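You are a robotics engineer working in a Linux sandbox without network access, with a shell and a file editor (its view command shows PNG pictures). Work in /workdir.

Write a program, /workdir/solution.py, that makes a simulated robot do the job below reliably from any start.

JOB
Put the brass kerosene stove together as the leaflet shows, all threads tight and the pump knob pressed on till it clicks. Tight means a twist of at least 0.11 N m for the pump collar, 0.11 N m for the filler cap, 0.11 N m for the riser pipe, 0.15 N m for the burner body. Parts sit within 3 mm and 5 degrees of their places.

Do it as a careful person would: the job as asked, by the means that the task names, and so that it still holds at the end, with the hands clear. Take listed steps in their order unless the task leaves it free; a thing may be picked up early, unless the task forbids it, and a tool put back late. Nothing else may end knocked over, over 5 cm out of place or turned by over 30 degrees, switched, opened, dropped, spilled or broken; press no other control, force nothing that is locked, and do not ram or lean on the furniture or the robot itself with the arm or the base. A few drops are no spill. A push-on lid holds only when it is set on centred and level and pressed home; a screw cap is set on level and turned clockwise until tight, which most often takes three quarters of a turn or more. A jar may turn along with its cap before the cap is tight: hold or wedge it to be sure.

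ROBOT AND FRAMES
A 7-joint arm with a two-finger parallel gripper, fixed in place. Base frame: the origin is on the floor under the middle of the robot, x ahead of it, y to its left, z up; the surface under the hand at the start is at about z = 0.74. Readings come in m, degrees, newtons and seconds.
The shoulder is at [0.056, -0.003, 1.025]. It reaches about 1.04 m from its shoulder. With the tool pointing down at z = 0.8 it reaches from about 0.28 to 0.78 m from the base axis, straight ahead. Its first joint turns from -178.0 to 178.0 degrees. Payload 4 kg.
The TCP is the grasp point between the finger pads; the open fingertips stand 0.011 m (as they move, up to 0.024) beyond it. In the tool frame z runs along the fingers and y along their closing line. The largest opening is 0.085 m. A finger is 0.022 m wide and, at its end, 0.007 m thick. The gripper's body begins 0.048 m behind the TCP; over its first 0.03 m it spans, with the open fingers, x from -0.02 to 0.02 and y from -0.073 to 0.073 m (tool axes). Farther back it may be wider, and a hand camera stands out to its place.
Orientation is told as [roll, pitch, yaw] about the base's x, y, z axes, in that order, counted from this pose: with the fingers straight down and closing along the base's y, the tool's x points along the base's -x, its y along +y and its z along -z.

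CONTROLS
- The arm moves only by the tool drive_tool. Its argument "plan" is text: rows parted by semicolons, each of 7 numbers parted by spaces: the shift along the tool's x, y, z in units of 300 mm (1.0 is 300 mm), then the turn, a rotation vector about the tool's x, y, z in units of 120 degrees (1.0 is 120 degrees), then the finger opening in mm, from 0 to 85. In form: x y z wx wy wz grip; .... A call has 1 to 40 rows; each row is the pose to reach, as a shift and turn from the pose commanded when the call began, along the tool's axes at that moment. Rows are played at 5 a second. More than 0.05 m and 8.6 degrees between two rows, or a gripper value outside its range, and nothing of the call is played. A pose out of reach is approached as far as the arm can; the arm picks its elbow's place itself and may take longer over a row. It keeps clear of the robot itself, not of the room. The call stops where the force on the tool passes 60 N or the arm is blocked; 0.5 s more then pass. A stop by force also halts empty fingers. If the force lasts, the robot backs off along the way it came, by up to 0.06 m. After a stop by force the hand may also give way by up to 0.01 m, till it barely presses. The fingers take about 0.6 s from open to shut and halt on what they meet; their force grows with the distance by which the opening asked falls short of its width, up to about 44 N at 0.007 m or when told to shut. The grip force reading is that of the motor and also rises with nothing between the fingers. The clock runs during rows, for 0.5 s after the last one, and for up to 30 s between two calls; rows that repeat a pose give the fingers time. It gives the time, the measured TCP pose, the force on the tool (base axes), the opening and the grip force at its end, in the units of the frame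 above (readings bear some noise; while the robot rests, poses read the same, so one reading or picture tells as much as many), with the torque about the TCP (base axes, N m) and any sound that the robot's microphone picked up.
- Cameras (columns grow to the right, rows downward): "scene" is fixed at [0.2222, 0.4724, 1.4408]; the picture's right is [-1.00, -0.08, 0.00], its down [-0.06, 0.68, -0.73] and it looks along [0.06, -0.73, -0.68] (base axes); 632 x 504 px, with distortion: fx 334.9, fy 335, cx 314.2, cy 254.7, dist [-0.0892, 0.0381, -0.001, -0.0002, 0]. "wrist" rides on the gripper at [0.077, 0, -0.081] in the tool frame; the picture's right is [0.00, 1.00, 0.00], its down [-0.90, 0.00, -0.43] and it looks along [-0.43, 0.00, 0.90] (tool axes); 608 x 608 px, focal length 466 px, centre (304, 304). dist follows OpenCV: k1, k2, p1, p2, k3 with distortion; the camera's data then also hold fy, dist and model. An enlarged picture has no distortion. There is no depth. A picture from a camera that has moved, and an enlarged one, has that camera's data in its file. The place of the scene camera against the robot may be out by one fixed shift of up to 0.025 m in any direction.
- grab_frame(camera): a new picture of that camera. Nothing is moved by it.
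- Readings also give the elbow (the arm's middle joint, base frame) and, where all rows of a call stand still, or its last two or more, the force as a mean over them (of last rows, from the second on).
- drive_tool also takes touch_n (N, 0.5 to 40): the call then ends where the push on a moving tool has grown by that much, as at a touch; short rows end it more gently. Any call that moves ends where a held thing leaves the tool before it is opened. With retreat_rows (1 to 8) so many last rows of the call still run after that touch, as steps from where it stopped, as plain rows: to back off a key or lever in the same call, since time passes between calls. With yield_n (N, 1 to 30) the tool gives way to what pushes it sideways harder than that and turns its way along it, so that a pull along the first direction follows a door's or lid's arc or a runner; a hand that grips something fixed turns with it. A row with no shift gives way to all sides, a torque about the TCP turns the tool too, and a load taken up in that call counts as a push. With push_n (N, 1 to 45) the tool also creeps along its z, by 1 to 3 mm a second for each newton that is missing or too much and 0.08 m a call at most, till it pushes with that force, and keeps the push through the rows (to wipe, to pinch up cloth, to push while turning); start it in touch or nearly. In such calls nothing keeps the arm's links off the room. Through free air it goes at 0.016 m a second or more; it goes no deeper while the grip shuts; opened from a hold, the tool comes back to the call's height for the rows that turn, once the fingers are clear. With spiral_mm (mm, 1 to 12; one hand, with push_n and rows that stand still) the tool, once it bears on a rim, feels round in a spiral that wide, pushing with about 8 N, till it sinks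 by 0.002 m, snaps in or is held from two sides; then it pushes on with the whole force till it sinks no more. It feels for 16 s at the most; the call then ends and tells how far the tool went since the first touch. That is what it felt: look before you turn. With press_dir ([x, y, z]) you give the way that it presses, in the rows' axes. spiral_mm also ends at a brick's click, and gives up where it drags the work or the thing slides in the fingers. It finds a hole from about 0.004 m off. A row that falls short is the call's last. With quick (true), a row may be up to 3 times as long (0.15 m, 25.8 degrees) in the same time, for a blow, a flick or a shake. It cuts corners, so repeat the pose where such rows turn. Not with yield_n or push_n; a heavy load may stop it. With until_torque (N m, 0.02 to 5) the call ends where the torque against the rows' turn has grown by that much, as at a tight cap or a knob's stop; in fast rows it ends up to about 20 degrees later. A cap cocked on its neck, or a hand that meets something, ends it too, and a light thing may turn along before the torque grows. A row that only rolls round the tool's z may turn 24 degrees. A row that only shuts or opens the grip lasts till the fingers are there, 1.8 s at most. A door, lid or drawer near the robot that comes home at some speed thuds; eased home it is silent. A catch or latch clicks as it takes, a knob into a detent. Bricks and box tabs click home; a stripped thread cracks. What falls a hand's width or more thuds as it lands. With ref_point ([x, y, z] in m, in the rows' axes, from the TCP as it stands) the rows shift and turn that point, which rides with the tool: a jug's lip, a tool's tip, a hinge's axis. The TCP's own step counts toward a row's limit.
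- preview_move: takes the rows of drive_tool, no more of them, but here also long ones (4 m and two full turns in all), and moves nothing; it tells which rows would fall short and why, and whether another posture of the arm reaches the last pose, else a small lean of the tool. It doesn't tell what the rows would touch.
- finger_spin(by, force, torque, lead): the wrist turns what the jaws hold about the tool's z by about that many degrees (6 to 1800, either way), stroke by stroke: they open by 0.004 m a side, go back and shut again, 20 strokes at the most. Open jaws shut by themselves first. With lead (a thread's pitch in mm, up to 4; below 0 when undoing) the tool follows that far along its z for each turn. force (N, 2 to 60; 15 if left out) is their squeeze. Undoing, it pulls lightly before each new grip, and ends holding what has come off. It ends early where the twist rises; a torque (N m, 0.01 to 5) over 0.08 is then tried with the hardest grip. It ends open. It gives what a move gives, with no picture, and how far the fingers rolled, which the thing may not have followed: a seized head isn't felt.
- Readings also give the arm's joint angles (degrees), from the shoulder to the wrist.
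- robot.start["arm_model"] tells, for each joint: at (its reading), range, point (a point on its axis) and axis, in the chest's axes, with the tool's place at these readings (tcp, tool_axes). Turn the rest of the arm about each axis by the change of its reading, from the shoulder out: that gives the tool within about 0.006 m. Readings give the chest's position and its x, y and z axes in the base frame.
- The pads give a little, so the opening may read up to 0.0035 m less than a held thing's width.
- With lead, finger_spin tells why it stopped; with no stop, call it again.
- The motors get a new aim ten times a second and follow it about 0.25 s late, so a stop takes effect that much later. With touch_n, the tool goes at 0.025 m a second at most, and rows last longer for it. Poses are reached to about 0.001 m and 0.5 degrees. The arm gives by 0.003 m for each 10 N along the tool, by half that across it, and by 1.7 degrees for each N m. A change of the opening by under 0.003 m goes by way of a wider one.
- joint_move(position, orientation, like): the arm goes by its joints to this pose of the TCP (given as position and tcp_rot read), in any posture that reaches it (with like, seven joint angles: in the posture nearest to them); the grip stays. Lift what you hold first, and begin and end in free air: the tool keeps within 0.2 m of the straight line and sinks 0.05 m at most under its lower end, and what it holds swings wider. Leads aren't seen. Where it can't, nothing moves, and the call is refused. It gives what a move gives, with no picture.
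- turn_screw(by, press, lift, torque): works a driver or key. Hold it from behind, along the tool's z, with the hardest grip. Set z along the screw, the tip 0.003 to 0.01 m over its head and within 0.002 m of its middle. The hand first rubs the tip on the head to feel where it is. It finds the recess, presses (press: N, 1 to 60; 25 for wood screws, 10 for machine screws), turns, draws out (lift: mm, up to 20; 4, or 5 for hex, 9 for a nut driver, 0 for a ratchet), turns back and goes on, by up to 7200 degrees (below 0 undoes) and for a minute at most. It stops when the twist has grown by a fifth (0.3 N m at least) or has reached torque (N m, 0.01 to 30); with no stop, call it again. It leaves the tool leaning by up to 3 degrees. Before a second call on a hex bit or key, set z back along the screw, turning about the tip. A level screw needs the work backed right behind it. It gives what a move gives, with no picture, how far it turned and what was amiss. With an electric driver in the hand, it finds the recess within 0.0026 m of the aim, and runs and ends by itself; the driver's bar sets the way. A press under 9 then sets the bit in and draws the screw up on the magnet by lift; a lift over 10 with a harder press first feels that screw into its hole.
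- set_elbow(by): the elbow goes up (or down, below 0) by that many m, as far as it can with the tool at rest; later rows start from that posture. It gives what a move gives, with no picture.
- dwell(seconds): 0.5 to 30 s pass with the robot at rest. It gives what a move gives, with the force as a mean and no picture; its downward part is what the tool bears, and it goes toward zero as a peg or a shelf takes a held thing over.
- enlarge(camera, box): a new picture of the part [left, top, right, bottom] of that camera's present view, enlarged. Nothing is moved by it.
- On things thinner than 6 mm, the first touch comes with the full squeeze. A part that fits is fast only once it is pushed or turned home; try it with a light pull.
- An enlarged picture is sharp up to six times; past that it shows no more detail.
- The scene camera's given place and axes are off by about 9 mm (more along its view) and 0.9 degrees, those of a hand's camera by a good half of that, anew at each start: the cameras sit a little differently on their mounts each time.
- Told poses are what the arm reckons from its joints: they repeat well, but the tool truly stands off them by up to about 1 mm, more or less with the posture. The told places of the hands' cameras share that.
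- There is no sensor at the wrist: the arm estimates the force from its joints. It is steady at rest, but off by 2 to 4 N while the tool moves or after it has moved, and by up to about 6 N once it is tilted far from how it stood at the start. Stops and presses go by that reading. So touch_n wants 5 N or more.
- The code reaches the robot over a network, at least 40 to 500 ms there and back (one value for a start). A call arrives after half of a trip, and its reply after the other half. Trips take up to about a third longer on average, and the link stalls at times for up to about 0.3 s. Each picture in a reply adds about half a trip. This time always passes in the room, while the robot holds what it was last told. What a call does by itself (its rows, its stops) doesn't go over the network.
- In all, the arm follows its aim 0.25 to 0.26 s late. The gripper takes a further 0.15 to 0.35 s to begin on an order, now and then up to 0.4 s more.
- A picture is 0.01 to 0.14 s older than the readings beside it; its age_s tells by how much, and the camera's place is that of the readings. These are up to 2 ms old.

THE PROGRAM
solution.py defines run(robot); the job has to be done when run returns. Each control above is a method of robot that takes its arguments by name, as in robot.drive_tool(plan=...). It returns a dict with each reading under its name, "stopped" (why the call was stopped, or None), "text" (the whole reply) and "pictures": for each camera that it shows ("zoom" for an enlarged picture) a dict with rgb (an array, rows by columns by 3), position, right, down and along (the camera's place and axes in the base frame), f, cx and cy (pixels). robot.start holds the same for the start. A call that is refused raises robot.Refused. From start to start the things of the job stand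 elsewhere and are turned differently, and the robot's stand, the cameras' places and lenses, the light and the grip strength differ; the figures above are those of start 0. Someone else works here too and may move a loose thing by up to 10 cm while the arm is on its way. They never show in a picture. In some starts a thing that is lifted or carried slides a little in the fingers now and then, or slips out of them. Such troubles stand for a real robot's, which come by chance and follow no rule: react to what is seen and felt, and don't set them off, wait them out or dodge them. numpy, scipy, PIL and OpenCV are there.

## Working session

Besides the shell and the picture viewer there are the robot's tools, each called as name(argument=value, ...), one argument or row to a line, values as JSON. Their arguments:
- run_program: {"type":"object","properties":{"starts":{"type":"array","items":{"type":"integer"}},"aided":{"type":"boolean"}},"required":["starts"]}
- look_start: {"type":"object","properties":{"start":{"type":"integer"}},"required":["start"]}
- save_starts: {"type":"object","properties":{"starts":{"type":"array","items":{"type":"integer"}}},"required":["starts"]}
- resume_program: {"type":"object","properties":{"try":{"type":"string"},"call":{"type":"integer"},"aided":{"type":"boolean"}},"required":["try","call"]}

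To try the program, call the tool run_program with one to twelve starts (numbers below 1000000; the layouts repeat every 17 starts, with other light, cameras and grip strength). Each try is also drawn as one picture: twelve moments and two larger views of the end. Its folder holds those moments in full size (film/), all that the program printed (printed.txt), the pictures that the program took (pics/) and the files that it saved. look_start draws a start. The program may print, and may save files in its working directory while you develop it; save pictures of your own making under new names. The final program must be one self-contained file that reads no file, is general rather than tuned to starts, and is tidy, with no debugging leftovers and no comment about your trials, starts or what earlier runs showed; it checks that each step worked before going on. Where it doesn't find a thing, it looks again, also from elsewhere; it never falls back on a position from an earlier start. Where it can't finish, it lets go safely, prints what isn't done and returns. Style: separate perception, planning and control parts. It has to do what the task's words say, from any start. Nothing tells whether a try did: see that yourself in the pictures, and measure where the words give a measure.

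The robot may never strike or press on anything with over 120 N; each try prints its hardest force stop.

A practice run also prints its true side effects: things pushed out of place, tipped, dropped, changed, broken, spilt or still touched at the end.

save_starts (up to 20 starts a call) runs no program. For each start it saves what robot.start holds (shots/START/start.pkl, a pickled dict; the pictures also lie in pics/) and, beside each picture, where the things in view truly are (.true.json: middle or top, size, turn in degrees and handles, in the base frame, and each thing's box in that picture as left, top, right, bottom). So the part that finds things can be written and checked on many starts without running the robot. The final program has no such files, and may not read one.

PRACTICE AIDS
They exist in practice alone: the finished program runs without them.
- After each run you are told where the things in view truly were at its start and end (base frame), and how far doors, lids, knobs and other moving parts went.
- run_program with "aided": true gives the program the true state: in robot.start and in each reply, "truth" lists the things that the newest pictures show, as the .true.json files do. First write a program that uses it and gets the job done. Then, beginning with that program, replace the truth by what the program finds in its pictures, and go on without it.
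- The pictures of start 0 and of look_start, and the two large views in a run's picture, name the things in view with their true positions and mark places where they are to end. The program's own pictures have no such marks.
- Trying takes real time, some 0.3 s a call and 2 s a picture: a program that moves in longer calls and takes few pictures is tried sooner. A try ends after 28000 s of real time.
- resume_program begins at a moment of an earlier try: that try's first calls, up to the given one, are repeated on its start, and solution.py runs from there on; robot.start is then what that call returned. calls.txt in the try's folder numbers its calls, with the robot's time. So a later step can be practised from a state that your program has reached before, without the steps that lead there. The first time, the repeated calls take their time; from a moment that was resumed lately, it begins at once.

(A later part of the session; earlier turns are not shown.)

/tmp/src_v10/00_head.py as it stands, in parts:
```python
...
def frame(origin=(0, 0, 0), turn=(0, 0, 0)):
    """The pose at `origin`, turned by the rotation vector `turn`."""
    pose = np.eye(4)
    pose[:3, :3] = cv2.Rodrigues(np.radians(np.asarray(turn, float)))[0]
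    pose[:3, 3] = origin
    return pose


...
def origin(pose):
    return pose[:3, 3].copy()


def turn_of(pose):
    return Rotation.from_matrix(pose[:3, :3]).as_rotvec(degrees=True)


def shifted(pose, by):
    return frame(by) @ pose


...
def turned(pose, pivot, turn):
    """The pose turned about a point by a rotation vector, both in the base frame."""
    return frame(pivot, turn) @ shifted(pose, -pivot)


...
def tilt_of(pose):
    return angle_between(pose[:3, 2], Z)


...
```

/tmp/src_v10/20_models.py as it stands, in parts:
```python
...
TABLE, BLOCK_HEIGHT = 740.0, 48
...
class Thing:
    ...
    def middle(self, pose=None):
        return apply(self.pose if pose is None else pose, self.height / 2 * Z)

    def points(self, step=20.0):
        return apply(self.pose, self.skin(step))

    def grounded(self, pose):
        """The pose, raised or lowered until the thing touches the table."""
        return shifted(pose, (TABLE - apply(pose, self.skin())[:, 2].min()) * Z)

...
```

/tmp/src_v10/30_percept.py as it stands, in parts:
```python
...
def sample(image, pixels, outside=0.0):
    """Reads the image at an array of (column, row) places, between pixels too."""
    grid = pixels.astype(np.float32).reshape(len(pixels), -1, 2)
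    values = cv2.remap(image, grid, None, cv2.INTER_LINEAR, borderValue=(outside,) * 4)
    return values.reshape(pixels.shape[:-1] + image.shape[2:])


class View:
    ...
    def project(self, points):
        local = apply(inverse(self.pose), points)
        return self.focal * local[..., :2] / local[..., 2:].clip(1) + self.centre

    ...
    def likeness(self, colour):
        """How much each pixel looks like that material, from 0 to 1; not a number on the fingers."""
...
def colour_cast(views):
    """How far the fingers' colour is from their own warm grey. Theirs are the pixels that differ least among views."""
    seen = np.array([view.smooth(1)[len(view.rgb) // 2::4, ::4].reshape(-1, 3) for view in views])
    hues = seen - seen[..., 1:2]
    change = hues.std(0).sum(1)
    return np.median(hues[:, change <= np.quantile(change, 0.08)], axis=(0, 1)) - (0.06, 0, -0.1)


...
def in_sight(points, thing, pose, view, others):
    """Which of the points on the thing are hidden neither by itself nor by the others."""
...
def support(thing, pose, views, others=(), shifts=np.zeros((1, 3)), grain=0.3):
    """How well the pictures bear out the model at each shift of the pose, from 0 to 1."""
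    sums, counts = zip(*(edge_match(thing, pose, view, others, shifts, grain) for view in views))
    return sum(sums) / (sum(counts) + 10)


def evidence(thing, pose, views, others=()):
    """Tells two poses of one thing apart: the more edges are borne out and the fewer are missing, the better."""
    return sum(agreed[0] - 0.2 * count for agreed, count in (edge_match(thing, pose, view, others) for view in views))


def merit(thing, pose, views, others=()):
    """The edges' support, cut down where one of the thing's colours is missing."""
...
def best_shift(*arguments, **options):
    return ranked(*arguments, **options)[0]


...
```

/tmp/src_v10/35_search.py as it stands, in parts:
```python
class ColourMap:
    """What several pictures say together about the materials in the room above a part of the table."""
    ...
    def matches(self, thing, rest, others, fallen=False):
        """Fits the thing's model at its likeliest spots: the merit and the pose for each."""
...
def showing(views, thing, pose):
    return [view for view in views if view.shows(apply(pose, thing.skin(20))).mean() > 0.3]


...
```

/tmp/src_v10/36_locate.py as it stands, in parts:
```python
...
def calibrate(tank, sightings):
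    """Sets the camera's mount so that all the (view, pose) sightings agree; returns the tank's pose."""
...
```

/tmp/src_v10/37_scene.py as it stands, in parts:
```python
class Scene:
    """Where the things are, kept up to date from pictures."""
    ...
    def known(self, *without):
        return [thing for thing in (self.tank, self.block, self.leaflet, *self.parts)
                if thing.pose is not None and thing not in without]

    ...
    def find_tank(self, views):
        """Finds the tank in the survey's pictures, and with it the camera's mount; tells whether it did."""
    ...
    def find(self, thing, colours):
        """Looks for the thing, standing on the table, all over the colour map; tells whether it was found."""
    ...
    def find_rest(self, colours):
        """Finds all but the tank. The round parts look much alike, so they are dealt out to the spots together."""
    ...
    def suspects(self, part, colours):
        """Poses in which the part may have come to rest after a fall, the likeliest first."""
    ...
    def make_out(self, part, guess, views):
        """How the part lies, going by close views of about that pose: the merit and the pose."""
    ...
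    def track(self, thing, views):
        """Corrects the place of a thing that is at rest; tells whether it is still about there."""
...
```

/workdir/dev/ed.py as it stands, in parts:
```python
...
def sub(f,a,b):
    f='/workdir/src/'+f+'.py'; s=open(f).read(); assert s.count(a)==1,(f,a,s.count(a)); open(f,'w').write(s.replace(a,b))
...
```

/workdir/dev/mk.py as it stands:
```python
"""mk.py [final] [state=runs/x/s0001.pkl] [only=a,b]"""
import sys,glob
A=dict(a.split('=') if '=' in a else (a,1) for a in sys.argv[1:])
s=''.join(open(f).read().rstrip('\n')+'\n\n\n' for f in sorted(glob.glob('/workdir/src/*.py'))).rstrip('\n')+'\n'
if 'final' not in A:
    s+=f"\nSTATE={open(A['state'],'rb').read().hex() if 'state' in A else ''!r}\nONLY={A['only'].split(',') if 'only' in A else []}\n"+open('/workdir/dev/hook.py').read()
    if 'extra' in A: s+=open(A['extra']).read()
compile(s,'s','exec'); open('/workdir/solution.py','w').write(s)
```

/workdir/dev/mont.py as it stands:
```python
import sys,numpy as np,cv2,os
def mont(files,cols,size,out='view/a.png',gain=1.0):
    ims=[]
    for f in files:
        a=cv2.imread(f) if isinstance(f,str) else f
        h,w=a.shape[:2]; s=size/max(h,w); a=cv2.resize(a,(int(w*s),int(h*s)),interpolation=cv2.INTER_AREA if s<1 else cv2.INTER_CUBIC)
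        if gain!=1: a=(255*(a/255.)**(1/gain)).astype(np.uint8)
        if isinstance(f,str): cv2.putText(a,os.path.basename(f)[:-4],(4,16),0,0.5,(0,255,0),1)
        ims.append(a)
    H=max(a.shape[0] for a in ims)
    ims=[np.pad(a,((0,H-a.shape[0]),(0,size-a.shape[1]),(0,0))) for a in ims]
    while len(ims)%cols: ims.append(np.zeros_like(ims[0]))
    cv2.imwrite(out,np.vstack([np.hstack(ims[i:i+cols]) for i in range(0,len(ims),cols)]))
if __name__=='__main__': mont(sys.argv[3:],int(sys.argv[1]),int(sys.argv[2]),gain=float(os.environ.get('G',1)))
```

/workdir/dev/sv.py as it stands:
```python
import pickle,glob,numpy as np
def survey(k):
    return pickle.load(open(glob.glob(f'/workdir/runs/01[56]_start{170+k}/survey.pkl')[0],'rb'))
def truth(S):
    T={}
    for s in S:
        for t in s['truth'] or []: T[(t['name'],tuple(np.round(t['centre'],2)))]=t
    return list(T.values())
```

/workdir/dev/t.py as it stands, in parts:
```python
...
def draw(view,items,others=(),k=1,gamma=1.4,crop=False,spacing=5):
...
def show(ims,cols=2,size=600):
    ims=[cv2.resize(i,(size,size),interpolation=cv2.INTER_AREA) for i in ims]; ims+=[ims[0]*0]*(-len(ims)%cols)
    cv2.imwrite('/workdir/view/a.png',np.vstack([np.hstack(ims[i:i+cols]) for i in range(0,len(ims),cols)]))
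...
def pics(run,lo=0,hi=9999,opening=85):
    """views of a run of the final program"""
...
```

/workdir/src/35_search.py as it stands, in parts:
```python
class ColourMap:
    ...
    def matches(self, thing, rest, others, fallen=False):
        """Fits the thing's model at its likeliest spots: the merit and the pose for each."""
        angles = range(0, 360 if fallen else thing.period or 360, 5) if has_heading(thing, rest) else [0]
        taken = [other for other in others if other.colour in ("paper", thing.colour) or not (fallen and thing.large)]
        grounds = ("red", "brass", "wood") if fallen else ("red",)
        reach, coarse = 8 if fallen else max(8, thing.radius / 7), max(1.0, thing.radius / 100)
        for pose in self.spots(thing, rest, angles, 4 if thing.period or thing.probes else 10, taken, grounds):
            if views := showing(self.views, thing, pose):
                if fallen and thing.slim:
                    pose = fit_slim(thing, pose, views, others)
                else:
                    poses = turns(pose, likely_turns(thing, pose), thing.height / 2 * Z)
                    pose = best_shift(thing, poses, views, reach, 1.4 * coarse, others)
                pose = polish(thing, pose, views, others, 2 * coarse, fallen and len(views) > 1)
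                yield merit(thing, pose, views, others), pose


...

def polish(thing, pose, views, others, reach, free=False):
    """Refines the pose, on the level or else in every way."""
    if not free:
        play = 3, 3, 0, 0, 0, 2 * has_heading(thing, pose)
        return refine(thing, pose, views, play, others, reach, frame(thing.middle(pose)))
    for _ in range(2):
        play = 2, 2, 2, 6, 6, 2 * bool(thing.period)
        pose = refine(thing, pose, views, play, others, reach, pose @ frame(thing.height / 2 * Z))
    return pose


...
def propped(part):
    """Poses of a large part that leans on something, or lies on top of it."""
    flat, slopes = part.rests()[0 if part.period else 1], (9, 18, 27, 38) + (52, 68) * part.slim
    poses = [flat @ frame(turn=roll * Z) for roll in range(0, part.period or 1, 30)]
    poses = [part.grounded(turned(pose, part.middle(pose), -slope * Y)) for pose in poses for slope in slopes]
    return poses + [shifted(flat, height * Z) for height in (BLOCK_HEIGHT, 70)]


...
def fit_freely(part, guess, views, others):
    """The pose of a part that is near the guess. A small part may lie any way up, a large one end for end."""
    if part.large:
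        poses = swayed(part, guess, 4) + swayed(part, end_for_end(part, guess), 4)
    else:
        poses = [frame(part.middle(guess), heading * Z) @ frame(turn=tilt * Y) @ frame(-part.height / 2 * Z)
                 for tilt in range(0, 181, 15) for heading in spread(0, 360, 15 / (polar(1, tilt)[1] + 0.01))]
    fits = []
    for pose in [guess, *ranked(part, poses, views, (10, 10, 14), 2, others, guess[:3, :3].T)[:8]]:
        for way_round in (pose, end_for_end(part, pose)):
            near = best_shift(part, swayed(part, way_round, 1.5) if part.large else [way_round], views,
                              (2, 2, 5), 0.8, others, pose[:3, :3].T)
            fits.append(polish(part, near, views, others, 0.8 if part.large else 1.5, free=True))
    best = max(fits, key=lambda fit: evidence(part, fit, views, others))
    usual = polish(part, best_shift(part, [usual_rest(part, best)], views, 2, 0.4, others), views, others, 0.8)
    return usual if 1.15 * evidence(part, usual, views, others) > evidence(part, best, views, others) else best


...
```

```bash
cd /workdir && export OMP_NUM_THREADS=1 && cat > dev/w9.py <<'E'
exec(open('/workdir/dev/t.py').read())
for run in sys.argv[1:]:
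    V=pics(run,0,70); k=next(i for i,v in enumerate(V) if v.focal>600)-1
    sc=Scene(); S=V[1:k-6]; V[0].tint[:]=colour_cast([V[0],*S]); a=sc.find_tank(S),sc.calibrate(sc.tank.pose,V[k-6:k]); C=ColourMap(S,sc.tank.middle(),560); sc.find_rest(C)
    r=sc.parts[-1]
    print(run,a,'missing',[p.name for p in sc.parts if p.pose is None],[(round(float(s),2),origin(p).round()[:2].tolist()) for s,p in C.matches(r,frame(TABLE*Z),sc.known(r))],flush=True)
E
(timeout 500 python3 dev/w9.py 62_631 62_630 62_632 62_633 62_634 62_635 > /tmp/a1.txt 2>&1 &) ; timeout 500 python3 dev/w9.py 61_624 61_625 61_626 61_627 61_628 61_629; sleep 5; cat /tmp/a1.txt; grep -n "def merit" -A14 src/*.py
```

```text
61_624 (True, 6) missing [] [(0.65, [622.0, -602.0]), (0.04, [705.0, -465.0]), (0.01, [689.0, -492.0]), (0.02, [720.0, -492.0])]
61_625 (True, 6) missing [] [(0.69, [792.0, 199.0]), (0.17, [783.0, 207.0]), (0.09, [782.0, 189.0]), (0.17, [796.0, 211.0])]
61_626 (True, 6) missing [] [(0.72, [868.0, 109.0]), (0.03, [816.0, -136.0]), (0.1, [853.0, 107.0]), (0.06, [774.0, -175.0])]
61_627 (True, 6) missing [] [(0.73, [837.0, 116.0]), (0.04, [729.0, 233.0]), (0.1, [827.0, 106.0]), (0.05, [752.0, 249.0])]
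61_628 (True, 6) missing [] [(0.71, [868.0, 107.0]), (0.09, [857.0, 98.0]), (0.03, [725.0, 245.0]), (0.06, [776.0, 244.0])]
61_629 (True, 6) missing [] [(0.69, [605.0, -405.0]), (0.11, [591.0, -409.0]), (0.03, [607.0, -257.0]), (0.02, [575.0, -365.0])]
62_631 (True, 6) missing ['pan ring'] [(0.39, [891.0, 28.0]), (0.08, [879.0, 38.0]), (0.01, [887.0, -209.0]), (0.03, [801.0, 79.0])]
62_630 (True, 6) missing [] [(0.64, [907.0, 96.0]), (0.02, [930.0, -252.0]), (0.07, [897.0, 87.0]), (0.07, [898.0, -256.0])]
62_632 (True, 6) missing [] [(0.71, [639.0, -436.0]), (0.05, [631.0, -279.0]), (0.08, [628.0, -427.0]), (0.03, [589.0, -301.0])]
62_633 (True, 6) missing [] [(0.68, [794.0, 155.0]), (0.08, [782.0, 145.0]), (0.07, [781.0, 165.0]), (0.19, [807.0, 156.0])]
62_634 (True, 6) missing [] [(0.74, [874.0, 215.0]), (0.01, [787.0, -117.0]), (0.03, [660.0, 352.0]), (0.22, [829.0, -170.0])]
62_635 (True, 6) missing [] [(0.72, [761.0, 324.0]), (0.24, [698.0, -96.0]), (0.02, [666.0, 452.0]), (0.03, [635.0, 421.0])]
src/30_percept.py:154:def merit(thing, pose, views, others=()):
src/30_percept.py-155-    """The edges' support, cut down where one of the thing's colours is missing."""
src/30_percept.py-156-    found = {}
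src/30_percept.py-157-    for view in views:
src/30_percept.py-158-        for shape in thing.shapes:
src/30_percept.py-159-            points = apply(pose @ shape.pose, shape.skin(max(2.5, thing.radius / 10)))
src/30_percept.py-160-            points = points[in_sight(points, thing, pose, view, others)]
src/30_percept.py-161-            if len(points):
src/30_percept.py-162-                found.setdefault(shape.colour, []).extend(sample(view.likeness(shape.colour), view.project(points)))
src/30_percept.py-163-    shares = [np.nansum(values) / (np.isfinite(values).sum() + 1) for values in found.values() if len(values) > 8]
src/30_percept.py-164-    return support(thing, pose, views, others)[0] * ramp(min(shares, default=0), 0.05, 0.3)
src/30_percept.py-165-
src/30_percept.py-166-
src/30_percept.py-167-def ranked(thing, poses, views, reach, grain, others=(), axes=(X, Y), handicaps=0):
src/30_percept.py-168-    """The poses, the best supported first, each shifted to its best place within `reach` along the axes."""
```

```bash
cd /workdir && export OMP_NUM_THREADS=1 && sed -n 1,110p src/30_percept.py; cat > dev/w10.py <<'E'
exec(open('/workdir/dev/t.py').read())
V=pics('62_631'); k=next(i for i,v in enumerate(V) if v.focal>600)-1
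sc=Scene(); S=V[1:k-6]; V[0].tint[:]=colour_cast([V[0],*S]); print(V[0].tint); a=sc.find_tank(S),sc.calibrate(sc.tank.pose,V[k-6:k]); C=ColourMap(S,sc.tank.middle(),560)
r=sc.parts[-1]; s,p=max(C.matches(r,frame(TABLE*Z),sc.known(r)),key=lambda m:m[0]); r.pose=p
D={v.n:v for v in V}
print(sc.track(r,[D[373],D[374]]))
ims=[]
for v in showing(S,r,p)+[D[354],D[356],D[364],D[373],D[374]]:
    pts=r.points(4); pts=pts[in_sight(pts,r,r.pose,v,())]
    print(v.n,round(float(merit(r,r.pose,[v])),2),support(r,r.pose,[v]),np.nanmean(sample(v.likeness(r.colour),v.project(pts))),np.nanpercentile(sample(v.rgb.astype(np.float32),v.project(pts)),[20,50,80],axis=0).round().tolist())
E
timeout 300 python3 dev/w10.py
```

```text
# ---------------------------------------------------------------------------- perception

def ramp(values, zero, one):
    return np.clip((values - zero) / (one - zero), 0, 1)


def sample(image, pixels, outside=0.0):
    """Reads the image at an array of (column, row) places, between pixels too."""
    grid = pixels.astype(np.float32).reshape(len(pixels), -1, 2)
    values = cv2.remap(image, grid, None, cv2.INTER_LINEAR, borderValue=(outside,) * 4)
    return values.reshape(pixels.shape[:-1] + image.shape[2:])


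class View:
    """A picture of the wrist camera.

    All views share `mount`, the camera's true pose against its told one, and `tint`, its colour cast.
    """

    def __init__(self, picture, mount, tint, tool, opening):
        self.rgb = np.asarray(picture["rgb"])
        self.focal = picture["f"]
        self.centre = np.array([picture["cx"], picture["cy"]]) - 0.5
        self.told = frame(1000 * np.array(picture["position"]))
        axes = np.transpose([picture["right"], picture["down"], picture["along"]])
        self.told[:3, :3] = Rotation.from_matrix(axes).as_matrix()
        self.mount, self.tint, self.tool, self.opening = mount, tint, tool, opening

    @property
    def pose(self):
        return self.told @ self.mount

    def project(self, points):
        local = apply(inverse(self.pose), points)
        return self.focal * local[..., :2] / local[..., 2:].clip(1) + self.centre

    def pixel_size(self, point):
        return max(apply(inverse(self.pose), point)[2], 50) / self.focal

    def shows(self, points):
        """Whether the points are in the picture and not behind the fingers."""
        pixels = self.project(points)
        inside = ((pixels > 3) & (pixels < np.array(self.rgb.shape[1::-1]) - 4)).all(1)
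        inside[inside] = ~hidden_by(finger_blocks(self.opening + 3), self.tool, points[inside], origin(self.pose))
        return inside

    @functools.lru_cache(6)
    def smooth(self, blur):
        """The picture's logarithm, blurred."""
        return cv2.GaussianBlur(np.log(self.rgb + np.float32(8)), (0, 0), blur)

    @functools.lru_cache(10)
    def edge_field(self, blur):
        """Per pixel: cosine and sine of twice the edge normal's angle, scaled by how clear the edge is."""
        gx, gy = (cv2.Sobel(self.smooth(blur), -1, dx, 1 - dx) for dx in (1, 0))
        xx, yy, xy = (sum(cv2.split(product)) for product in (gx * gx, gy * gy, gx * gy))
        floor = 6 * np.median(xx + yy) + (0.25 / blur) ** 2
        return np.dstack([xx - yy, 2 * xy]) / (xx + yy + floor)[..., None]

    @functools.lru_cache(12)
    def likeness(self, colour):
        """How much each pixel looks like that material, from 0 to 1; not a number on the fingers."""
        red, green, blue = (layer - cast for layer, cast in zip(cv2.split(self.smooth(1)), self.tint))
        likeness = COLOURS[colour](red - green, green - blue, np.exp(green)).astype(np.float32)
        for pad in finger_blocks(self.opening):
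            outline = cv2.convexHull(self.project(apply(self.tool, pad.corners)).astype(np.int32))
            cv2.fillConvexPoly(likeness, outline, math.nan)
        return likeness


def colour_cast(views):
    """How far the fingers' colour is from their own warm grey. Theirs are the pixels that differ least among views."""
    seen = np.array([view.smooth(1)[len(view.rgb) // 2::4, ::4].reshape(-1, 3) for view in views])
    hues = seen - seen[..., 1:2]
    change = hues.std(0).sum(1)
    return np.median(hues[:, change <= np.quantile(change, 0.08)], axis=(0, 1)) - (0.06, 0, -0.1)


def greyness(warm, yellow):
    return ramp(np.hypot(warm - 0.04, 0.7 * (yellow - 0.08)), 0.26, 0.12)


COLOURS = {
    "red": lambda warm, yellow, light: ramp(warm - 1.3 * yellow.clip(None, 0.3), 0.0, 0.1),
    "brass": lambda warm, yellow, light: np.maximum(ramp(yellow - 1.6 * warm.clip(0.12), 0.0, 0.15),
                                                    ramp(light, 230, 250)),
    "wood": lambda warm, yellow, light: ramp(np.hypot(warm - 0.28, 0.7 * (yellow - 0.42)), 0.17, 0.09),
    "leather": lambda warm, yellow, light: ramp(warm, 0.0, 0.1),
    "dark": lambda warm, yellow, light: greyness(warm, yellow),
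    "steel": lambda warm, yellow, light: greyness(warm, yellow) * ramp(light, 55, 100),
    "mirror": lambda warm, yellow, light: np.ones_like(light),
    "paper": lambda warm, yellow, light: ramp(warm - yellow, 0.03, -0.03) * ramp(light, 70, 120),
    "blue": lambda warm, yellow, light: ramp(warm + yellow, -0.03, -0.3),
}


def in_sight(points, thing, pose, view, others):
    """Which of the points on the thing are hidden neither by itself nor by the others."""
    seen = view.shows(points)
    eye = origin(view.pose)
    seen[seen] = ~hidden_by(thing.shapes, pose, points[seen], eye)
    for other in others:
        if other is not thing:
            to_middle = other.middle() - eye
            near = seen & (length(np.cross(unit(points - eye), to_middle)) < other.extent)
            if near.any():
                seen[near] = ~hidden_by(other.shapes, other.pose, points[near], eye)
    return seen

[ 0.04  0.   -0.02]
True
21 0.39 [0.39] 0.43320855 [[98.0, 77.0, 64.0], [110.0, 91.0, 75.0], [172.0, 109.0, 89.0]]
23 0.39 [0.39] 0.63440263 [[131.0, 111.0, 93.0], [158.0, 124.0, 105.0], [217.0, 157.0, 134.0]]
354 0.37 [0.37] 0.46159527 [[115.0, 95.0, 79.0], [137.0, 109.0, 92.0], [205.0, 137.0, 114.0]]
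356 0.34 [0.34] 0.5581229 [[121.0, 99.0, 82.0], [139.0, 110.0, 93.0], [196.0, 134.0, 114.0]]
364 0.47 [0.47] 0.4982484 [[96.0, 76.0, 62.0], [119.0, 92.0, 75.0], [183.0, 116.0, 99.0]]
373 0.46 [0.46] 0.46198496 [[86.0, 61.0, 48.0], [117.0, 89.0, 72.0], [176.0, 115.0, 96.0]]
374 0.47 [0.47] 0.46330982 [[84.0, 59.0, 46.0], [115.0, 89.0, 73.0], [175.0, 113.0, 95.0]]
```

```bash
cd /workdir && export OMP_NUM_THREADS=1 && cat >> dev/w10.py <<'E'
print(turn_of(r.pose),origin(r.pose))
for s,p in C.matches(r,frame(TABLE*Z),sc.known(r)): print(s,turn_of(p),origin(p))
show([draw(D[n],[(r,r.pose)],k=2,crop=True) for n in (21,23,364,373)],2,500)
E
timeout 300 python3 dev/w10.py | tail -5
```

```text
[ 0.    0.   38.64] [891.05  28.33 740.  ]
0.3933145466194532 [ 0.    0.   38.74] [891.32  28.38 740.  ]
0.07770010885472028 [ 0.   0.  35.1] [879.19  37.53 740.  ]
0.011638847041768312 [  0.     0.   117.16] [ 884.1  -211.94  740.  ]
0.0301319882858017 [ 0.    0.   98.77] [801.43  78.37 740.  ]
```

View /workdir/view/a.png

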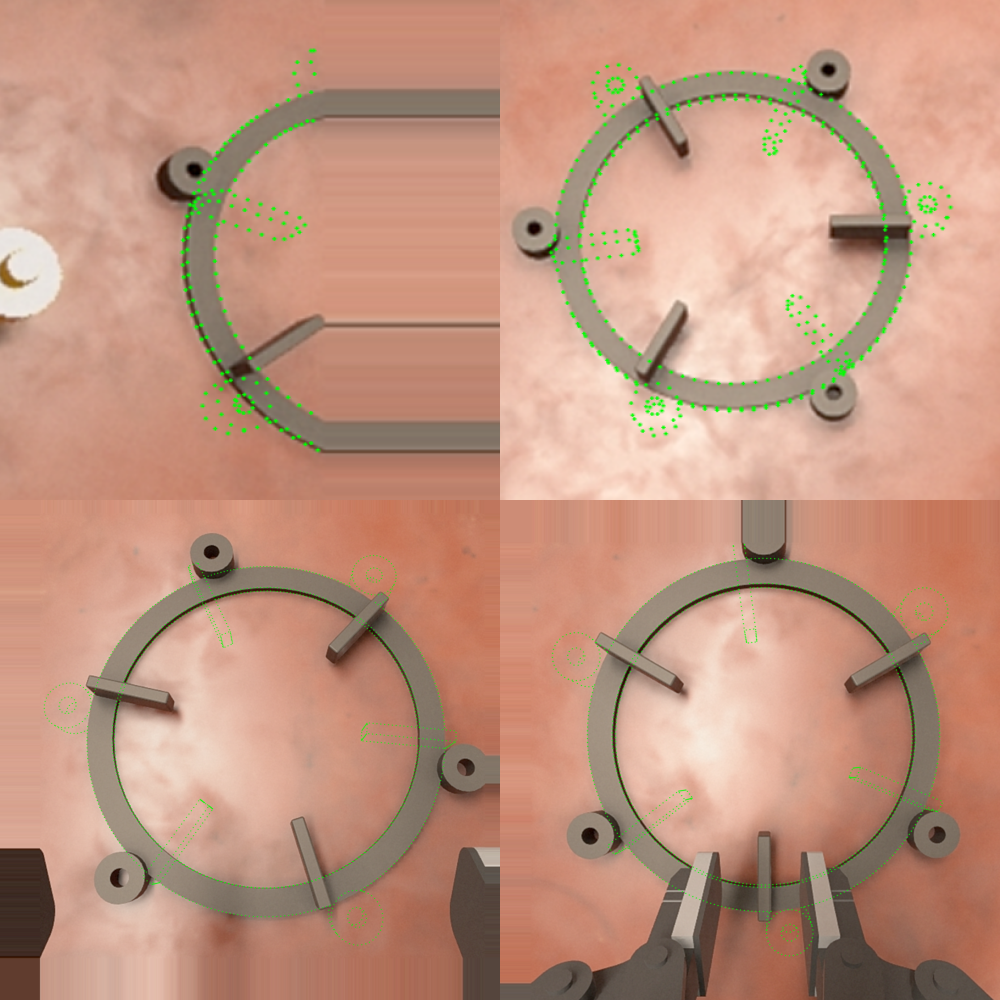

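```bash
cd /workdir && sed -n 110,260p src/30_percept.py; grep -n "def turns" -A8 src/*.py; grep -n "period" src/10_shapes.py src/20_models.py; cat dev/ed.py
```

```text
def visible_edges(thing, pose, view, others=(), spacing=5.0):
    """The thing's edge points and tangents, in its own frame, that the view would show at that pose."""
    step = spacing * view.pixel_size(thing.middle(pose))
    found = []
    for shape in thing.shapes:
        if not shape.rough:
            points, tangents = shape.edges(origin(inverse(pose @ shape.pose) @ view.pose), step)
            found.append((apply(shape.pose, points), tangents @ shape.pose[:3, :3].T))
    points, tangents = stacked(found)
    seen = in_sight(apply(pose, points), thing, pose, view, others)
    return points[seen], tangents[seen]


def edge_pixels(view, pose, points, tangents):
    """Where edge points fall in the picture, and the edges' normals there."""
    pixels = view.project(apply(pose, points))
    along = unit(view.project(apply(pose, points + 0.1 * tangents)) - pixels)
    return pixels, along[:, ::-1] * (1, -1)


def edge_match(thing, pose, view, others=(), shifts=np.zeros((1, 3)), grain=0.3):
    """For each shift of the pose: the summed agreement of the model's edges with the picture; and their number."""
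    blur = max(1, round(0.7 * grain / view.pixel_size(thing.middle(pose))))
    points, tangents = visible_edges(thing, pose, view, others, 2 + 2 * blur)
    if len(points) == 0:
        return np.zeros(len(shifts)), 0
    nx, ny = edge_pixels(view, pose, points, tangents)[1].T
    found = sample(view.edge_field(blur), view.project(apply(pose, points) + shifts[:, None]))
    return found[..., 0] @ (nx * nx - ny * ny) + found[..., 1] @ (2 * nx * ny), len(points)


def support(thing, pose, views, others=(), shifts=np.zeros((1, 3)), grain=0.3):
    """How well the pictures bear out the model at each shift of the pose, from 0 to 1."""
    sums, counts = zip(*(edge_match(thing, pose, view, others, shifts, grain) for view in views))
    return sum(sums) / (sum(counts) + 10)


def evidence(thing, pose, views, others=()):
    """Tells two poses of one thing apart: the more edges are borne out and the fewer are missing, the better."""
    return sum(agreed[0] - 0.2 * count for agreed, count in (edge_match(thing, pose, view, others) for view in views))


def merit(thing, pose, views, others=()):
    """The edges' support, cut down where one of the thing's colours is missing."""
    found = {}
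    for view in views:
        for shape in thing.shapes:
            points = apply(pose @ shape.pose, shape.skin(max(2.5, thing.radius / 10)))
            points = points[in_sight(points, thing, pose, view, others)]
            if len(points):
                found.setdefault(shape.colour, []).extend(sample(view.likeness(shape.colour), view.project(points)))
    shares = [np.nansum(values) / (np.isfinite(values).sum() + 1) for values in found.values() if len(values) > 8]
    return support(thing, pose, views, others)[0] * ramp(min(shares, default=0), 0.05, 0.3)


def ranked(thing, poses, views, reach, grain, others=(), axes=(X, Y), handicaps=0):
    """The poses, the best supported first, each shifted to its best place within `reach` along the axes."""
    limits = np.broadcast_to(np.round(np.divide(reach, grain)), len(axes))
    steps = np.array(list(itertools.product(*(np.arange(-limit, limit + 1) for limit in limits))))
    shifts = grain * steps[length(steps / (limits + 0.5)) <= 1] @ axes
    scores = np.array([support(thing, pose, views, others, shifts, grain) for pose in poses])
    return [shifted(poses[i], shifts[scores[i].argmax()]) for i in np.argsort(handicaps - scores.max(1))]


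def best_shift(*arguments, **options):
    return ranked(*arguments, **options)[0]


def edge_offsets(view, pixels, normals, reach):
    """Along each normal: the way to the likeliest edge within `reach` pixels, and how clear that edge is."""
    steps = np.arange(-math.ceil(2 * reach) - 3, math.ceil(2 * reach) + 4) / 2
    line = sample(view.smooth(1), pixels[:, None] + normals[:, None] * steps[:, None], np.nan)
    slope = np.nan_to_num(length(line[:, 4:] - line[:, :-4]))
    before, here, after, steps = slope[:, :-2], slope[:, 1:-1], slope[:, 2:], steps[3:-3]
    peaks = ((here > before) & (here >= after)) * np.sqrt(here) * np.exp(-(steps / reach) ** 2)
    best = np.arange(len(pixels)), peaks.argmax(1)
    bend = np.minimum(before[best] - 2 * here[best] + after[best], -1e-9)
    offsets = steps[best[1]] + (0.25 * (before[best] - after[best]) / bend).clip(-0.5, 0.5)
    field_there = sample(view.edge_field(1), pixels + normals * offsets[:, None])
    nx, ny = normals.T
    clear = field_there[:, 0] * (nx * nx - ny * ny) + field_there[:, 1] * 2 * nx * ny
    return offsets, ramp(clear, 0.15, 0.7) * (peaks[best] > 0)


def twist_columns(points, pulls, about):
    """How a shift and a turn in the frame `about` move each point along its pull."""
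    axes = about[:3, :3]
    return np.hstack([pulls @ axes, np.radians(np.cross(points - origin(about), pulls) @ axes)])


def refine(thing, pose, views, play, others=(), reach=1.5, pivot=None, mount_play=(0,) * 6):
    """Fits the model's edges to those in the pictures and returns the better pose.

    `play` tells how far the pose may be off: three shifts and three turns in the frame `pivot`
    (the thing's own by default). With `mount_play` the camera's mount is corrected as well.
    """
    play = np.array([*play, *mount_play], float)
    pivot = np.eye(4) if pivot is None else inverse(pose) @ pivot
    total = np.zeros(12)
    for turn, part in enumerate((1, 1, 0.7, 0.5, 0.4, 0.3, 0.2, 0.2, 0.2)):
        if turn in (0, 4):
            edges = [visible_edges(thing, pose, view, others) for view in views]
        normal, right = np.eye(12), -total
        for view, (points, tangents) in zip(views, edges):
            if len(points) == 0:
                continue
            world = apply(pose, points)
            span = max(1.5, part * reach / view.pixel_size(world.mean(0)))
            pixels, normals = edge_pixels(view, pose, points, tangents)
            offsets, weights = edge_offsets(view, pixels, normals, span)
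            weights = weights / (1 + (3 * offsets / span) ** 2) / (2 * span) ** 2
            local = apply(inverse(view.pose), world)
            pulls = np.column_stack([normals, -(normals * local[:, :2]).sum(1) / local[:, 2]])
            pulls = pulls * view.focal / local[:, 2:] @ view.pose[:3, :3].T
            rows = np.hstack([twist_columns(world, pulls, pose @ pivot),
                              -twist_columns(world, pulls, view.pose)]) * play
            normal, right = normal + rows.T * weights @ rows, right + rows.T * weights @ offsets
        step = np.linalg.solve(normal, right)
        total += step
        step *= play
        pose = pose @ pivot @ frame(step[:3], step[3:6]) @ inverse(pivot)
        views[0].mount[:] = views[0].mount @ frame(step[6:9], step[9:])
    return pose

src/00_head.py:62:def turns(pose, angles, pivot=(0, 0, 0)):
src/00_head.py-63-    """The pose turned by each angle about the vertical through a point of its own frame."""
src/00_head.py-64-    return [turned(pose, apply(pose, pivot), angle * Z) for angle in angles]
src/00_head.py-65-
src/00_head.py-66-
src/00_head.py-67-def tilt_of(pose):
src/00_head.py-68-    return angle_between(pose[:3, 2], Z)
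src/00_head.py-69-
src/00_head.py-70-
src/20_models.py:15:    period: float = 0        # the turn about z after which it looks the same; 0 for a round thing
src/20_models.py:40:        if not self.period:
src/20_models.py:67:        heights = skin[as_wide | bool(self.period), 2]
src/20_models.py:100:                 period=360)
src/20_models.py:104:    return Thing("peg block", [Block("wood", (-115, -25, 0), (115, 25, BLOCK_HEIGHT))], period=180)
import re
def sub(f,a,b):
    f='/workdir/src/'+f+'.py'; s=open(f).read(); assert s.count(a)==1,(f,a,s.count(a)); open(f,'w').write(s.replace(a,b))
def fn(f,name,new):
    """replace a def (method or function) by new text"""
    f='/workdir/src/'+f+'.py'; s=open(f).read(); m=list(re.finditer(r'^( *)def '+name+r'\(.*\n(?:(?:\1 .*)?\n)*',s,re.M)); assert len(m)==1,(name,len(m)); m=m[0]
    gap='\n'*(len(m.group(0))-len(m.group(0).rstrip('\n')))
    open(f,'w').write(s[:m.start()]+(new.strip('\n')+gap if new else '')+s[m.end():])
```

```bash
cd /workdir && sed -n 1,80p src/20_models.py; grep -n "pan ring" -B12 -A4 src/20_models.py
```

```text
# ---------------------------------------------------------------------------- models

TABLE, BLOCK_HEIGHT = 740.0, 48
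LEG_SITES = [polar(94, angle) for angle in (0, 120, -120)]
PUMP_SITE, FILLER_SITE = polar(58, 60), polar(58, -60)
PITCH, THREAD_DEPTH = 1.5, 4.5


@dataclass(eq=False)
class Thing:
    """A rigid thing. Standing upright, its own frame has z up and its origin under its middle."""
    name: str
    shapes: list
    period: float = 0        # the turn about z after which it looks the same; 0 for a round thing
    probes: tuple = None     # points on it and beside it, where its outline from above won't do
    pose: np.ndarray = None  # None while it isn't known where it is

    def __post_init__(self):
        self.radius, self.height = length(self.skin()[:, :2]).max(), self.skin()[:, 2].max()
        self.extent, self.colour = math.hypot(self.radius, self.height / 2), self.shapes[0].colour

    @functools.cache
    def skin(self, step=3.0):
        return np.concatenate([apply(shape.pose, shape.skin(step)) for shape in self.shapes])

    def middle(self, pose=None):
        return apply(self.pose if pose is None else pose, self.height / 2 * Z)

    def points(self, step=20.0):
        return apply(self.pose, self.skin(step))

    def grounded(self, pose):
        """The pose, raised or lowered until the thing touches the table."""
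        return shifted(pose, (TABLE - apply(pose, self.skin())[:, 2].min()) * Z)

    def rests(self):
        """The poses in which it can rest on the table, upright first."""
        skin, rests = self.skin(), [frame(TABLE * Z)]
        if not self.period:
            centre = skin[:, 2].mean() * Z
            tipped = [frame(turn=tilt * Y) @ frame(-centre) for tilt in range(55, 182)]
            heights = [-apply(pose, skin)[:, 2].min() for pose in tipped]
            rests += [self.grounded(tipped[i]) for i in range(1, len(tipped) - 1)
                      if heights[i - 1] > heights[i] <= heights[i + 1]]
        return rests


@dataclass(eq=False, kw_only=True)
class Part(Thing):
    """A thing that belongs on the tank."""
    seat: np.ndarray         # where its foot belongs, in the tank's frame
    entry: float             # how far above its seat it first meets its counterpart
    on_rod: bool = False     # whether that counterpart is the pump rod, which may lean
    grip: np.ndarray         # the middle of where the pads hold it, in its own frame
    width: float             # its width there
    depth: float             # how far below the grip the fingertips may reach
    peg: tuple = None        # where its foot stands in the peg block
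    twist: float = 0         # the torque that its thread gets, N m
    clicks: bool = False     # whether it is pressed on till it clicks

    @functools.cache
    def waist(self):
        """Points 1 mm apart on the upright line through the grip, where the part is as wide as at the grip."""
        skin = self.skin(1.0)
        as_wide = np.abs(2 * length(skin[:, :2]) - self.width) < max(2.6, 0.11 * self.width)
        heights = skin[as_wide | bool(self.period), 2]
        return self.grip * (1, 1, 0) + np.outer(np.unique(heights.round()), Z)

    def is_at(self, place, pose):
        """Whether the part, at that pose, stands upright in that place."""
        return tilt_of(pose) < 4 and length(origin(pose) - origin(place)) < (5 if self.slim else 2.5)

    @property
    def fastened(self):
        return bool(self.twist) or self.clicks

    @property
    def sag(self):
        """The extra room that it needs below it when carried, since a long part can slide far in the fingers."""
147-             probes=(38 * Z + 2 * SIX_WAYS, 38 * Z + 22 * SIX_WAYS)),
148-        Part("pump collar", [collar], seat=PUMP_SITE + 115 * Z, entry=42, grip=9 * Z, width=30, depth=6,
149-             on_rod=True, twist=0.22),
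150-        Part("spirit cup", [cup], seat=119.5 * Z, entry=15.5, grip=13 * Z, width=54, depth=10),
151-        Part("burner body", [burner], seat=122.5 * Z, entry=12.5, grip=28 * Z, width=37.5, depth=9, twist=0.28),
152-        Part("burner thimble", [thimble], seat=156.5 * Z, entry=9, grip=9 * Z, width=24, depth=6.5),
153-        Part("flame cap", [flame_cap], seat=156.5 * Z, entry=16, grip=13 * Z, width=34, depth=9),
154-        Part("wind shield", [shield], seat=130 * Z, entry=50.5, grip=40 * Z, width=61, depth=12),
155-        Part("pump knob", [knob], seat=PUMP_SITE + 147 * Z, entry=10, grip=19 * Z, width=26, depth=9,
156-             on_rod=True, clicks=True),
157-        *(Part("stove leg", [leg], seat=site + 22 * Z, entry=38, grip=154 * Z, width=10, depth=11, peg=(45 * i, 0, 6))
158-          for i, site in enumerate(LEG_SITES)),
159:        Part("pan ring", ring, 120, seat=187 * Z, entry=13, grip=np.array([-58, 0, 13]), width=5, depth=8),
160-    ]
161-
162-
163-def fingertip(opening):
```

```bash
cd /workdir && export OMP_NUM_THREADS=1 && python3 - <<'E'
import sys; sys.path.append('dev')
from ed import *
sub('35_search','''                    pose = best_shift(thing, poses, views, reach, 1.4 * coarse, others)
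''','''                    pose = best_shift(thing, poses, views, reach, 1.4 * coarse, others)
                if isinstance(thing, Part):
                    pose = best_roll(thing, pose, views, others)
''')
sub('35_search','''def polish(thing''','''def rolled(part, pose, step):
    """The pose turned about the part's own axis, in steps, in all the ways that look different."""
    return [pose @ frame(turn=roll * Z) for roll in range(0, part.period or 1, step)]


def best_roll(part, pose, views, others):
    """Tries every turn about the part's own axis, since its round edges fit at any of them."""
    return best_shift(part, rolled(part, pose, 2), views, 0, 1.4, others) if part.period else pose


def polish(thing''')
sub('35_search','''    poses = [flat @ frame(turn=roll * Z) for roll in range(0, part.period or 1, 30)]
    poses = [part.grounded(turned(pose, part.middle(pose), -slope * Y)) for pose in poses for slope in slopes]
''','''    poses = [part.grounded(turned(pose, part.middle(pose), -slope * Y))
             for pose in rolled(part, flat, 30) for slope in slopes]
''')
sub('35_search','''    best = max(fits, key=lambda fit: evidence(part, fit, views, others))
''','''    best = max(fits, key=lambda fit: evidence(part, fit, views, others))
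    if part.period:
        best = polish(part, best_roll(part, best, views, others), views, others, 1.5, free=True)
''')
E
cat > dev/w11.py <<'E'
exec(open('/workdir/dev/t.py').read())
V=pics('62_631'); k=next(i for i,v in enumerate(V) if v.focal>600)-1
sc=Scene(); S=V[1:k-6]; V[0].tint[:]=colour_cast([V[0],*S]); a=sc.find_tank(S),sc.calibrate(sc.tank.pose,V[k-6:k]); C=ColourMap(S,sc.tank.middle(),560)
r=sc.parts[-1]; t=time.time(); print(sc.find(r,C),turn_of(r.pose),origin(r.pose),time.time()-t); p0=r.pose
D={v.n:v for v in V}
for roll in (0,8,20,52,90):
    t=time.time(); s,p=sc.make_out(r,shifted(p0,(3,-4,0))@frame(turn=roll*Z),[D[364],D[367],D[370]]); print(roll,s,turn_of(p),origin(p),time.time()-t)
t=time.time(); P=sc.suspects(r,ColourMap([v for v in V if 340<v.n<361],sc.tank.middle(),600)); print([(turn_of(p),origin(p)) for p in P[:3]],time.time()-t)
E
timeout 500 python3 dev/w11.py; grep -l "pan ring" runs/*/printed.txt
```

```text
True [ 0.    0.   91.41] [891.43  28.44 740.  ] 5.578354597091675
0 0.83112440832767 [ 0.    0.   91.31] [891.05  28.39 740.  ] 17.73600935935974
8 0.8323069757708403 [  -0.     -0.   -148.69] [891.05  28.39 740.  ] 16.527570962905884
20 0.8309962559040217 [ 0.    0.   91.31] [891.05  28.39 740.  ] 15.742377996444702
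52 0.8309736273670381 [ 0.    0.   91.31] [891.05  28.39 740.  ] 16.092597723007202
90 0.8310105369802419 [ 0.    0.   91.31] [891.05  28.39 740.  ] 15.877910137176514
[(array([-0.06, -0.33, 91.3 ]), array([891.53,  28.57, 740.27])), (array([  -6.82,    8.81, -146.42]), array([887.75,  26.67, 755.49]))] 100.89936375617981
runs/003_start9/printed.txt
runs/005_start9/printed.txt
runs/012_start9/printed.txt
runs/013_start9/printed.txt
runs/023_start6/printed.txt
runs/024_start2/printed.txt
runs/024_start7/printed.txt
runs/024_start8/printed.txt
runs/025_start13/printed.txt
runs/028_start21/printed.txt
runs/028_start26/printed.txt
runs/029_start49/printed.txt
runs/031_start49/printed.txt
runs/032_start68/printed.txt
runs/032_start75/printed.txt
runs/032_start76/printed.txt
runs/033_start68/printed.txt
runs/036_start215/printed.txt
runs/036_start224/printed.txt
runs/037_start216/printed.txt
runs/038_start215/printed.txt
runs/039_start301/printed.txt
runs/049_start552/printed.txt
runs/051_start319/printed.txt
runs/051_start410/printed.txt
runs/051_start424/printed.txt
runs/051_start434/printed.txt
runs/051_start448/printed.txt
runs/051_start488/printed.txt
runs/052_start490/printed.txt
runs/054_start610/printed.txt
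runs/056_start319/printed.txt
runs/057_start403/printed.txt
runs/057_start412/printed.txt
runs/057_start415/printed.txt
runs/058_start623/printed.txt
runs/059_start623/printed.txt
runs/060_start623/printed.txt
```

```bash
cd /workdir && export OMP_NUM_THREADS=1 && python3 - <<'E'
import sys; sys.path.append('dev')
from ed import *
sub('35_search','''                if isinstance(thing, Part):
''','''                if isinstance(thing, Part) and tilt_of(pose) < 4:
''')
E
(timeout 500 python3 dev/w9.py 62_631 62_630 62_632 62_633 62_634 62_635 > /tmp/a1.txt 2>&1 &) ; timeout 500 python3 dev/w11.py; cat /tmp/a1.txt; for r in 051_start410 051_start424 051_start434 051_start448 051_start488 057_start403 057_start412 057_start415 054_start610; do echo == $r; grep -i "ring" runs/$r/printed.txt | cut -c1-150 | head -4; done
```

```text
True [ 0.    0.   91.41] [891.43  28.44 740.  ] 5.175034284591675
0 0.83112440832767 [ 0.    0.   91.31] [891.05  28.39 740.  ] 15.74846625328064
8 0.8323069757708403 [  -0.     -0.   -148.69] [891.05  28.39 740.  ] 16.4332594871521
20 0.8309962559040217 [ 0.    0.   91.31] [891.05  28.39 740.  ] 16.195757150650024
52 0.8309736273670381 [ 0.    0.   91.31] [891.05  28.39 740.  ] 17.075676441192627
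90 0.8310105369802419 [ 0.    0.   91.31] [891.05  28.39 740.  ] 16.129815578460693
[(array([-0.06, -0.33, 91.3 ]), array([891.53,  28.57, 740.27])), (array([  -6.82,    8.81, -146.42]), array([887.75,  26.67, 755.49]))] 66.42109680175781
62_631 (True, 6) missing [] [(0.74, [891.0, 28.0]), (0.16, [879.0, 38.0]), (0.05, [887.0, -208.0]), (0.03, [801.0, 79.0])]
62_630 (True, 6) missing [] [(0.64, [907.0, 96.0]), (0.02, [930.0, -252.0]), (0.16, [897.0, 87.0]), (0.08, [898.0, -256.0])]
62_632 (True, 6) missing [] [(0.71, [639.0, -436.0]), (0.06, [631.0, -279.0]), (0.16, [629.0, -427.0]), (0.03, [589.0, -301.0])]
62_633 (True, 6) missing [] [(0.68, [794.0, 155.0]), (0.15, [782.0, 145.0]), (0.12, [781.0, 164.0]), (0.19, [807.0, 156.0])]
62_634 (True, 6) missing [] [(0.74, [874.0, 215.0]), (0.01, [787.0, -118.0]), (0.04, [661.0, 352.0]), (0.22, [829.0, -170.0])]
== 051_start410
Not put on: filler cap, riser pipe, pump collar, spirit cup, burner body, burner thimble, flame cap, wind shield, pump knob, stove leg, stove leg, sto
== 051_start424
Not put on: filler cap, riser pipe, pump collar, spirit cup, burner body, burner thimble, flame cap, wind shield, pump knob, stove leg, stove leg, sto
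== 051_start434
Not put on: filler cap, riser pipe, pump collar, spirit cup, burner body, burner thimble, flame cap, wind shield, pump knob, stove leg, stove leg, sto
== 051_start448
Not put on: filler cap, riser pipe, pump rod, pump collar, spirit cup, burner body, burner thimble, flame cap, wind shield, pump knob, stove leg, stov
== 051_start488
Not put on: filler cap, riser pipe, pump collar, spirit cup, burner body, burner thimble, flame cap, wind shield, pump knob, stove leg, stove leg, sto
== 057_start403
Not put on: filler cap, riser pipe, spirit cup, burner body, burner thimble, flame cap, wind shield, pump knob, pan ring.
== 057_start412
Not put on: filler cap, riser pipe, spirit cup, burner body, burner thimble, flame cap, wind shield, pump knob, stove leg, pan ring.
== 057_start415
Not put on: filler cap, riser pipe, spirit cup, burner body, burner thimble, flame cap, wind shield, pump knob, pan ring.
== 054_start610
Trouble with the pan ring: it slipped from the fingers.
```

```bash
cd /workdir && timeout 60 python3 dev/mk.py final && wc -l solution.py && awk 'length>120' solution.py | head && grep -nE "open\(|pickle|truth|DEV" solution.py | head; timeout 60 python3 -c "import solution; print('ok')"; cp -r src /tmp/src_v11; cp solution.py /tmp/solution_v11.py; diff /tmp/solution_v10.py solution.py; df -h /workdir | tail -1
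```

```text
1894 solution.py
ok
705a706,707
>                 if isinstance(thing, Part) and tilt_of(pose) < 4:
>                     pose = best_roll(thing, pose, views, others)
717a720,729
> def rolled(part, pose, step):
>     """The pose turned about the part's own axis, in steps, in all the ways that look different."""
>     return [pose @ frame(turn=roll * Z) for roll in range(0, part.period or 1, step)]
> 
> 
> def best_roll(part, pose, views, others):
>     """Tries every turn about the part's own axis, since its round edges fit at any of them."""
>     return best_shift(part, rolled(part, pose, 2), views, 0, 1.4, others) if part.period else pose
> 
> 
740,741c752,753
<     poses = [flat @ frame(turn=roll * Z) for roll in range(0, part.period or 1, 30)]
<     poses = [part.grounded(turned(pose, part.middle(pose), -slope * Y)) for pose in poses for slope in slopes]
---
>     poses = [part.grounded(turned(pose, part.middle(pose), -slope * Y))
>              for pose in rolled(part, flat, 30) for slope in slopes]
784a797,798
>     if part.period:
>         best = polish(part, best_roll(part, best, views, others), views, others, 1.5, free=True)
/dev/vda        252G   14G   68G  17% /
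```

run_program(
  starts=[610,631],
)

```text
start 610: the program ran to its end; ended at 991 s after 343 calls; force stops 0; side effects: none; picture: runs/063_start610/film.png
truly, at the start (base frame, m): stove tank middle [0.457, 0.2, 0.803], turned 25.0 degrees; pump rod middle [0.369, 0.43, 0.79], turned -47.0 degrees; spirit cup middle [0.517, 0.391, 0.747], turned -172.0 degrees; burner thimble middle [0.64, 0.03, 0.748], turned 49.0 degrees; flame cap middle [0.424, 0.511, 0.752], turned 107.0 degrees; wind shield middle [0.242, 0.288, 0.765], turned -43.0 degrees; stove leg middle [0.338, 0.462, 0.835], turned -47.0 degrees; stove leg middle [0.307, 0.495, 0.835], turned -47.0 degrees; stove leg middle [0.276, 0.528, 0.835], turned -47.0 degrees; pan ring middle [0.828, 0.121, 0.75], turned -111.0 degrees; filler cap middle [0.705, -0.122, 0.75], turned -83.0 degrees; riser pipe middle [0.4, 0.397, 0.809], turned -47.0 degrees; pump collar middle [0.553, 0.0, 0.748], turned 25.0 degrees; burner body middle [0.562, -0.072, 0.761], turned 138.0 degrees; pump knob middle [0.78, -0.07, 0.753], turned -100.0 degrees; peg block middle [0.338, 0.462, 0.764], turned 133.0 degrees
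truly, at the end (base frame, m): stove tank middle [0.456, 0.2, 0.803], turned 25.0 degrees; spirit cup middle [0.451, 0.21, 0.867], turned 173.0 degrees; flame cap middle [0.451, 0.21, 0.908], turned 82.0 degrees; wind shield middle [0.451, 0.21, 0.895], turned -77.0 degrees; stove leg middle [0.491, 0.125, 0.851], turned -86.0 degrees; stove leg middle [0.505, 0.287, 0.851], turned -85.0 degrees; stove leg middle [0.357, 0.218, 0.851], turned -74.0 degrees; pan ring middle [0.441, 0.212, 0.937], turned -95.0 degrees; filler cap middle [0.418, 0.163, 0.826], turned -46.0 degrees; riser pipe middle [0.451, 0.21, 0.844], turned -93.0 degrees; pump collar middle [0.509, 0.205, 0.863], turned 52.0 degrees; burner body middle [0.451, 0.21, 0.885], turned 147.0 degrees; pump knob middle [0.51, 0.205, 0.9], turned -75.0 degrees; peg block middle [0.338, 0.462, 0.764], turned 133.0 degrees
The stove is put together.

start 631: the program ran to its end; ended at 3416 s after 1282 calls; force stops 0; side effects: none; picture: runs/063_start631/film.png
truly, at the start (base frame, m): stove tank middle [0.564, 0.142, 0.803], turned 99.0 degrees; pump rod middle [0.443, 0.35, 0.79], turned -39.0 degrees; spirit cup middle [0.737, -0.129, 0.747], turned -131.0 degrees; burner thimble middle [0.72, -0.024, 0.748], turned -58.0 degrees; flame cap middle [0.34, 0.212, 0.752], turned 168.0 degrees; pan ring middle [0.882, 0.023, 0.75], turned -59.0 degrees; filler cap middle [0.664, -0.07, 0.75], turned 12.0 degrees; riser pipe middle [0.478, 0.321, 0.809], turned -39.0 degrees; pump collar middle [0.39, 0.26, 0.748], turned 92.0 degrees; burner body middle [0.799, 0.176, 0.761], turned -48.0 degrees; peg block middle [0.408, 0.378, 0.764], turned 141.0 degrees
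truly, at the end (base frame, m): stove tank middle [0.538, 0.147, 0.803], turned 100.0 degrees; spirit cup middle [0.527, 0.146, 0.867], turned -97.0 degrees; flame cap middle [0.528, 0.146, 0.908], turned -120.0 degrees; wind shield middle [0.527, 0.146, 0.895], turned -85.0 degrees; stove leg middle [0.619, 0.162, 0.851], turned -70.0 degrees; stove leg middle [0.466, 0.217, 0.851], turned -60.0 degrees; stove leg middle [0.495, 0.057, 0.851], turned -91.0 degrees; pan ring middle [0.524, 0.137, 0.937], turned -20.0 degrees; filler cap middle [0.564, 0.101, 0.826], turned 25.0 degrees; pump collar middle [0.547, 0.2, 0.863], turned 72.0 degrees; burner body middle [0.527, 0.145, 0.885], turned -58.0 degrees; pump knob middle [0.547, 0.201, 0.9], turned -148.0 degrees; peg block middle [0.408, 0.378, 0.764], turned 141.0 degrees
Trouble with the wind shield: the wind shield isn't seen on its seat.
Trouble with the wind shield: the hand didn't get there: out of reach.
Trouble with the burner thimble: the burner thimble isn't to be seen.
Trouble with the burner thimble: the burner thimble isn't to be seen.
Trouble with the burner thimble: the burner thimble isn't to be seen.
Trouble with the burner thimble: the burner thimble isn't to be seen.
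Trouble with the burner thimble: the burner thimble isn't where it seemed to be.
Trouble with the burner thimble: the burner thimble isn't to be seen.
The stove is put together.
```

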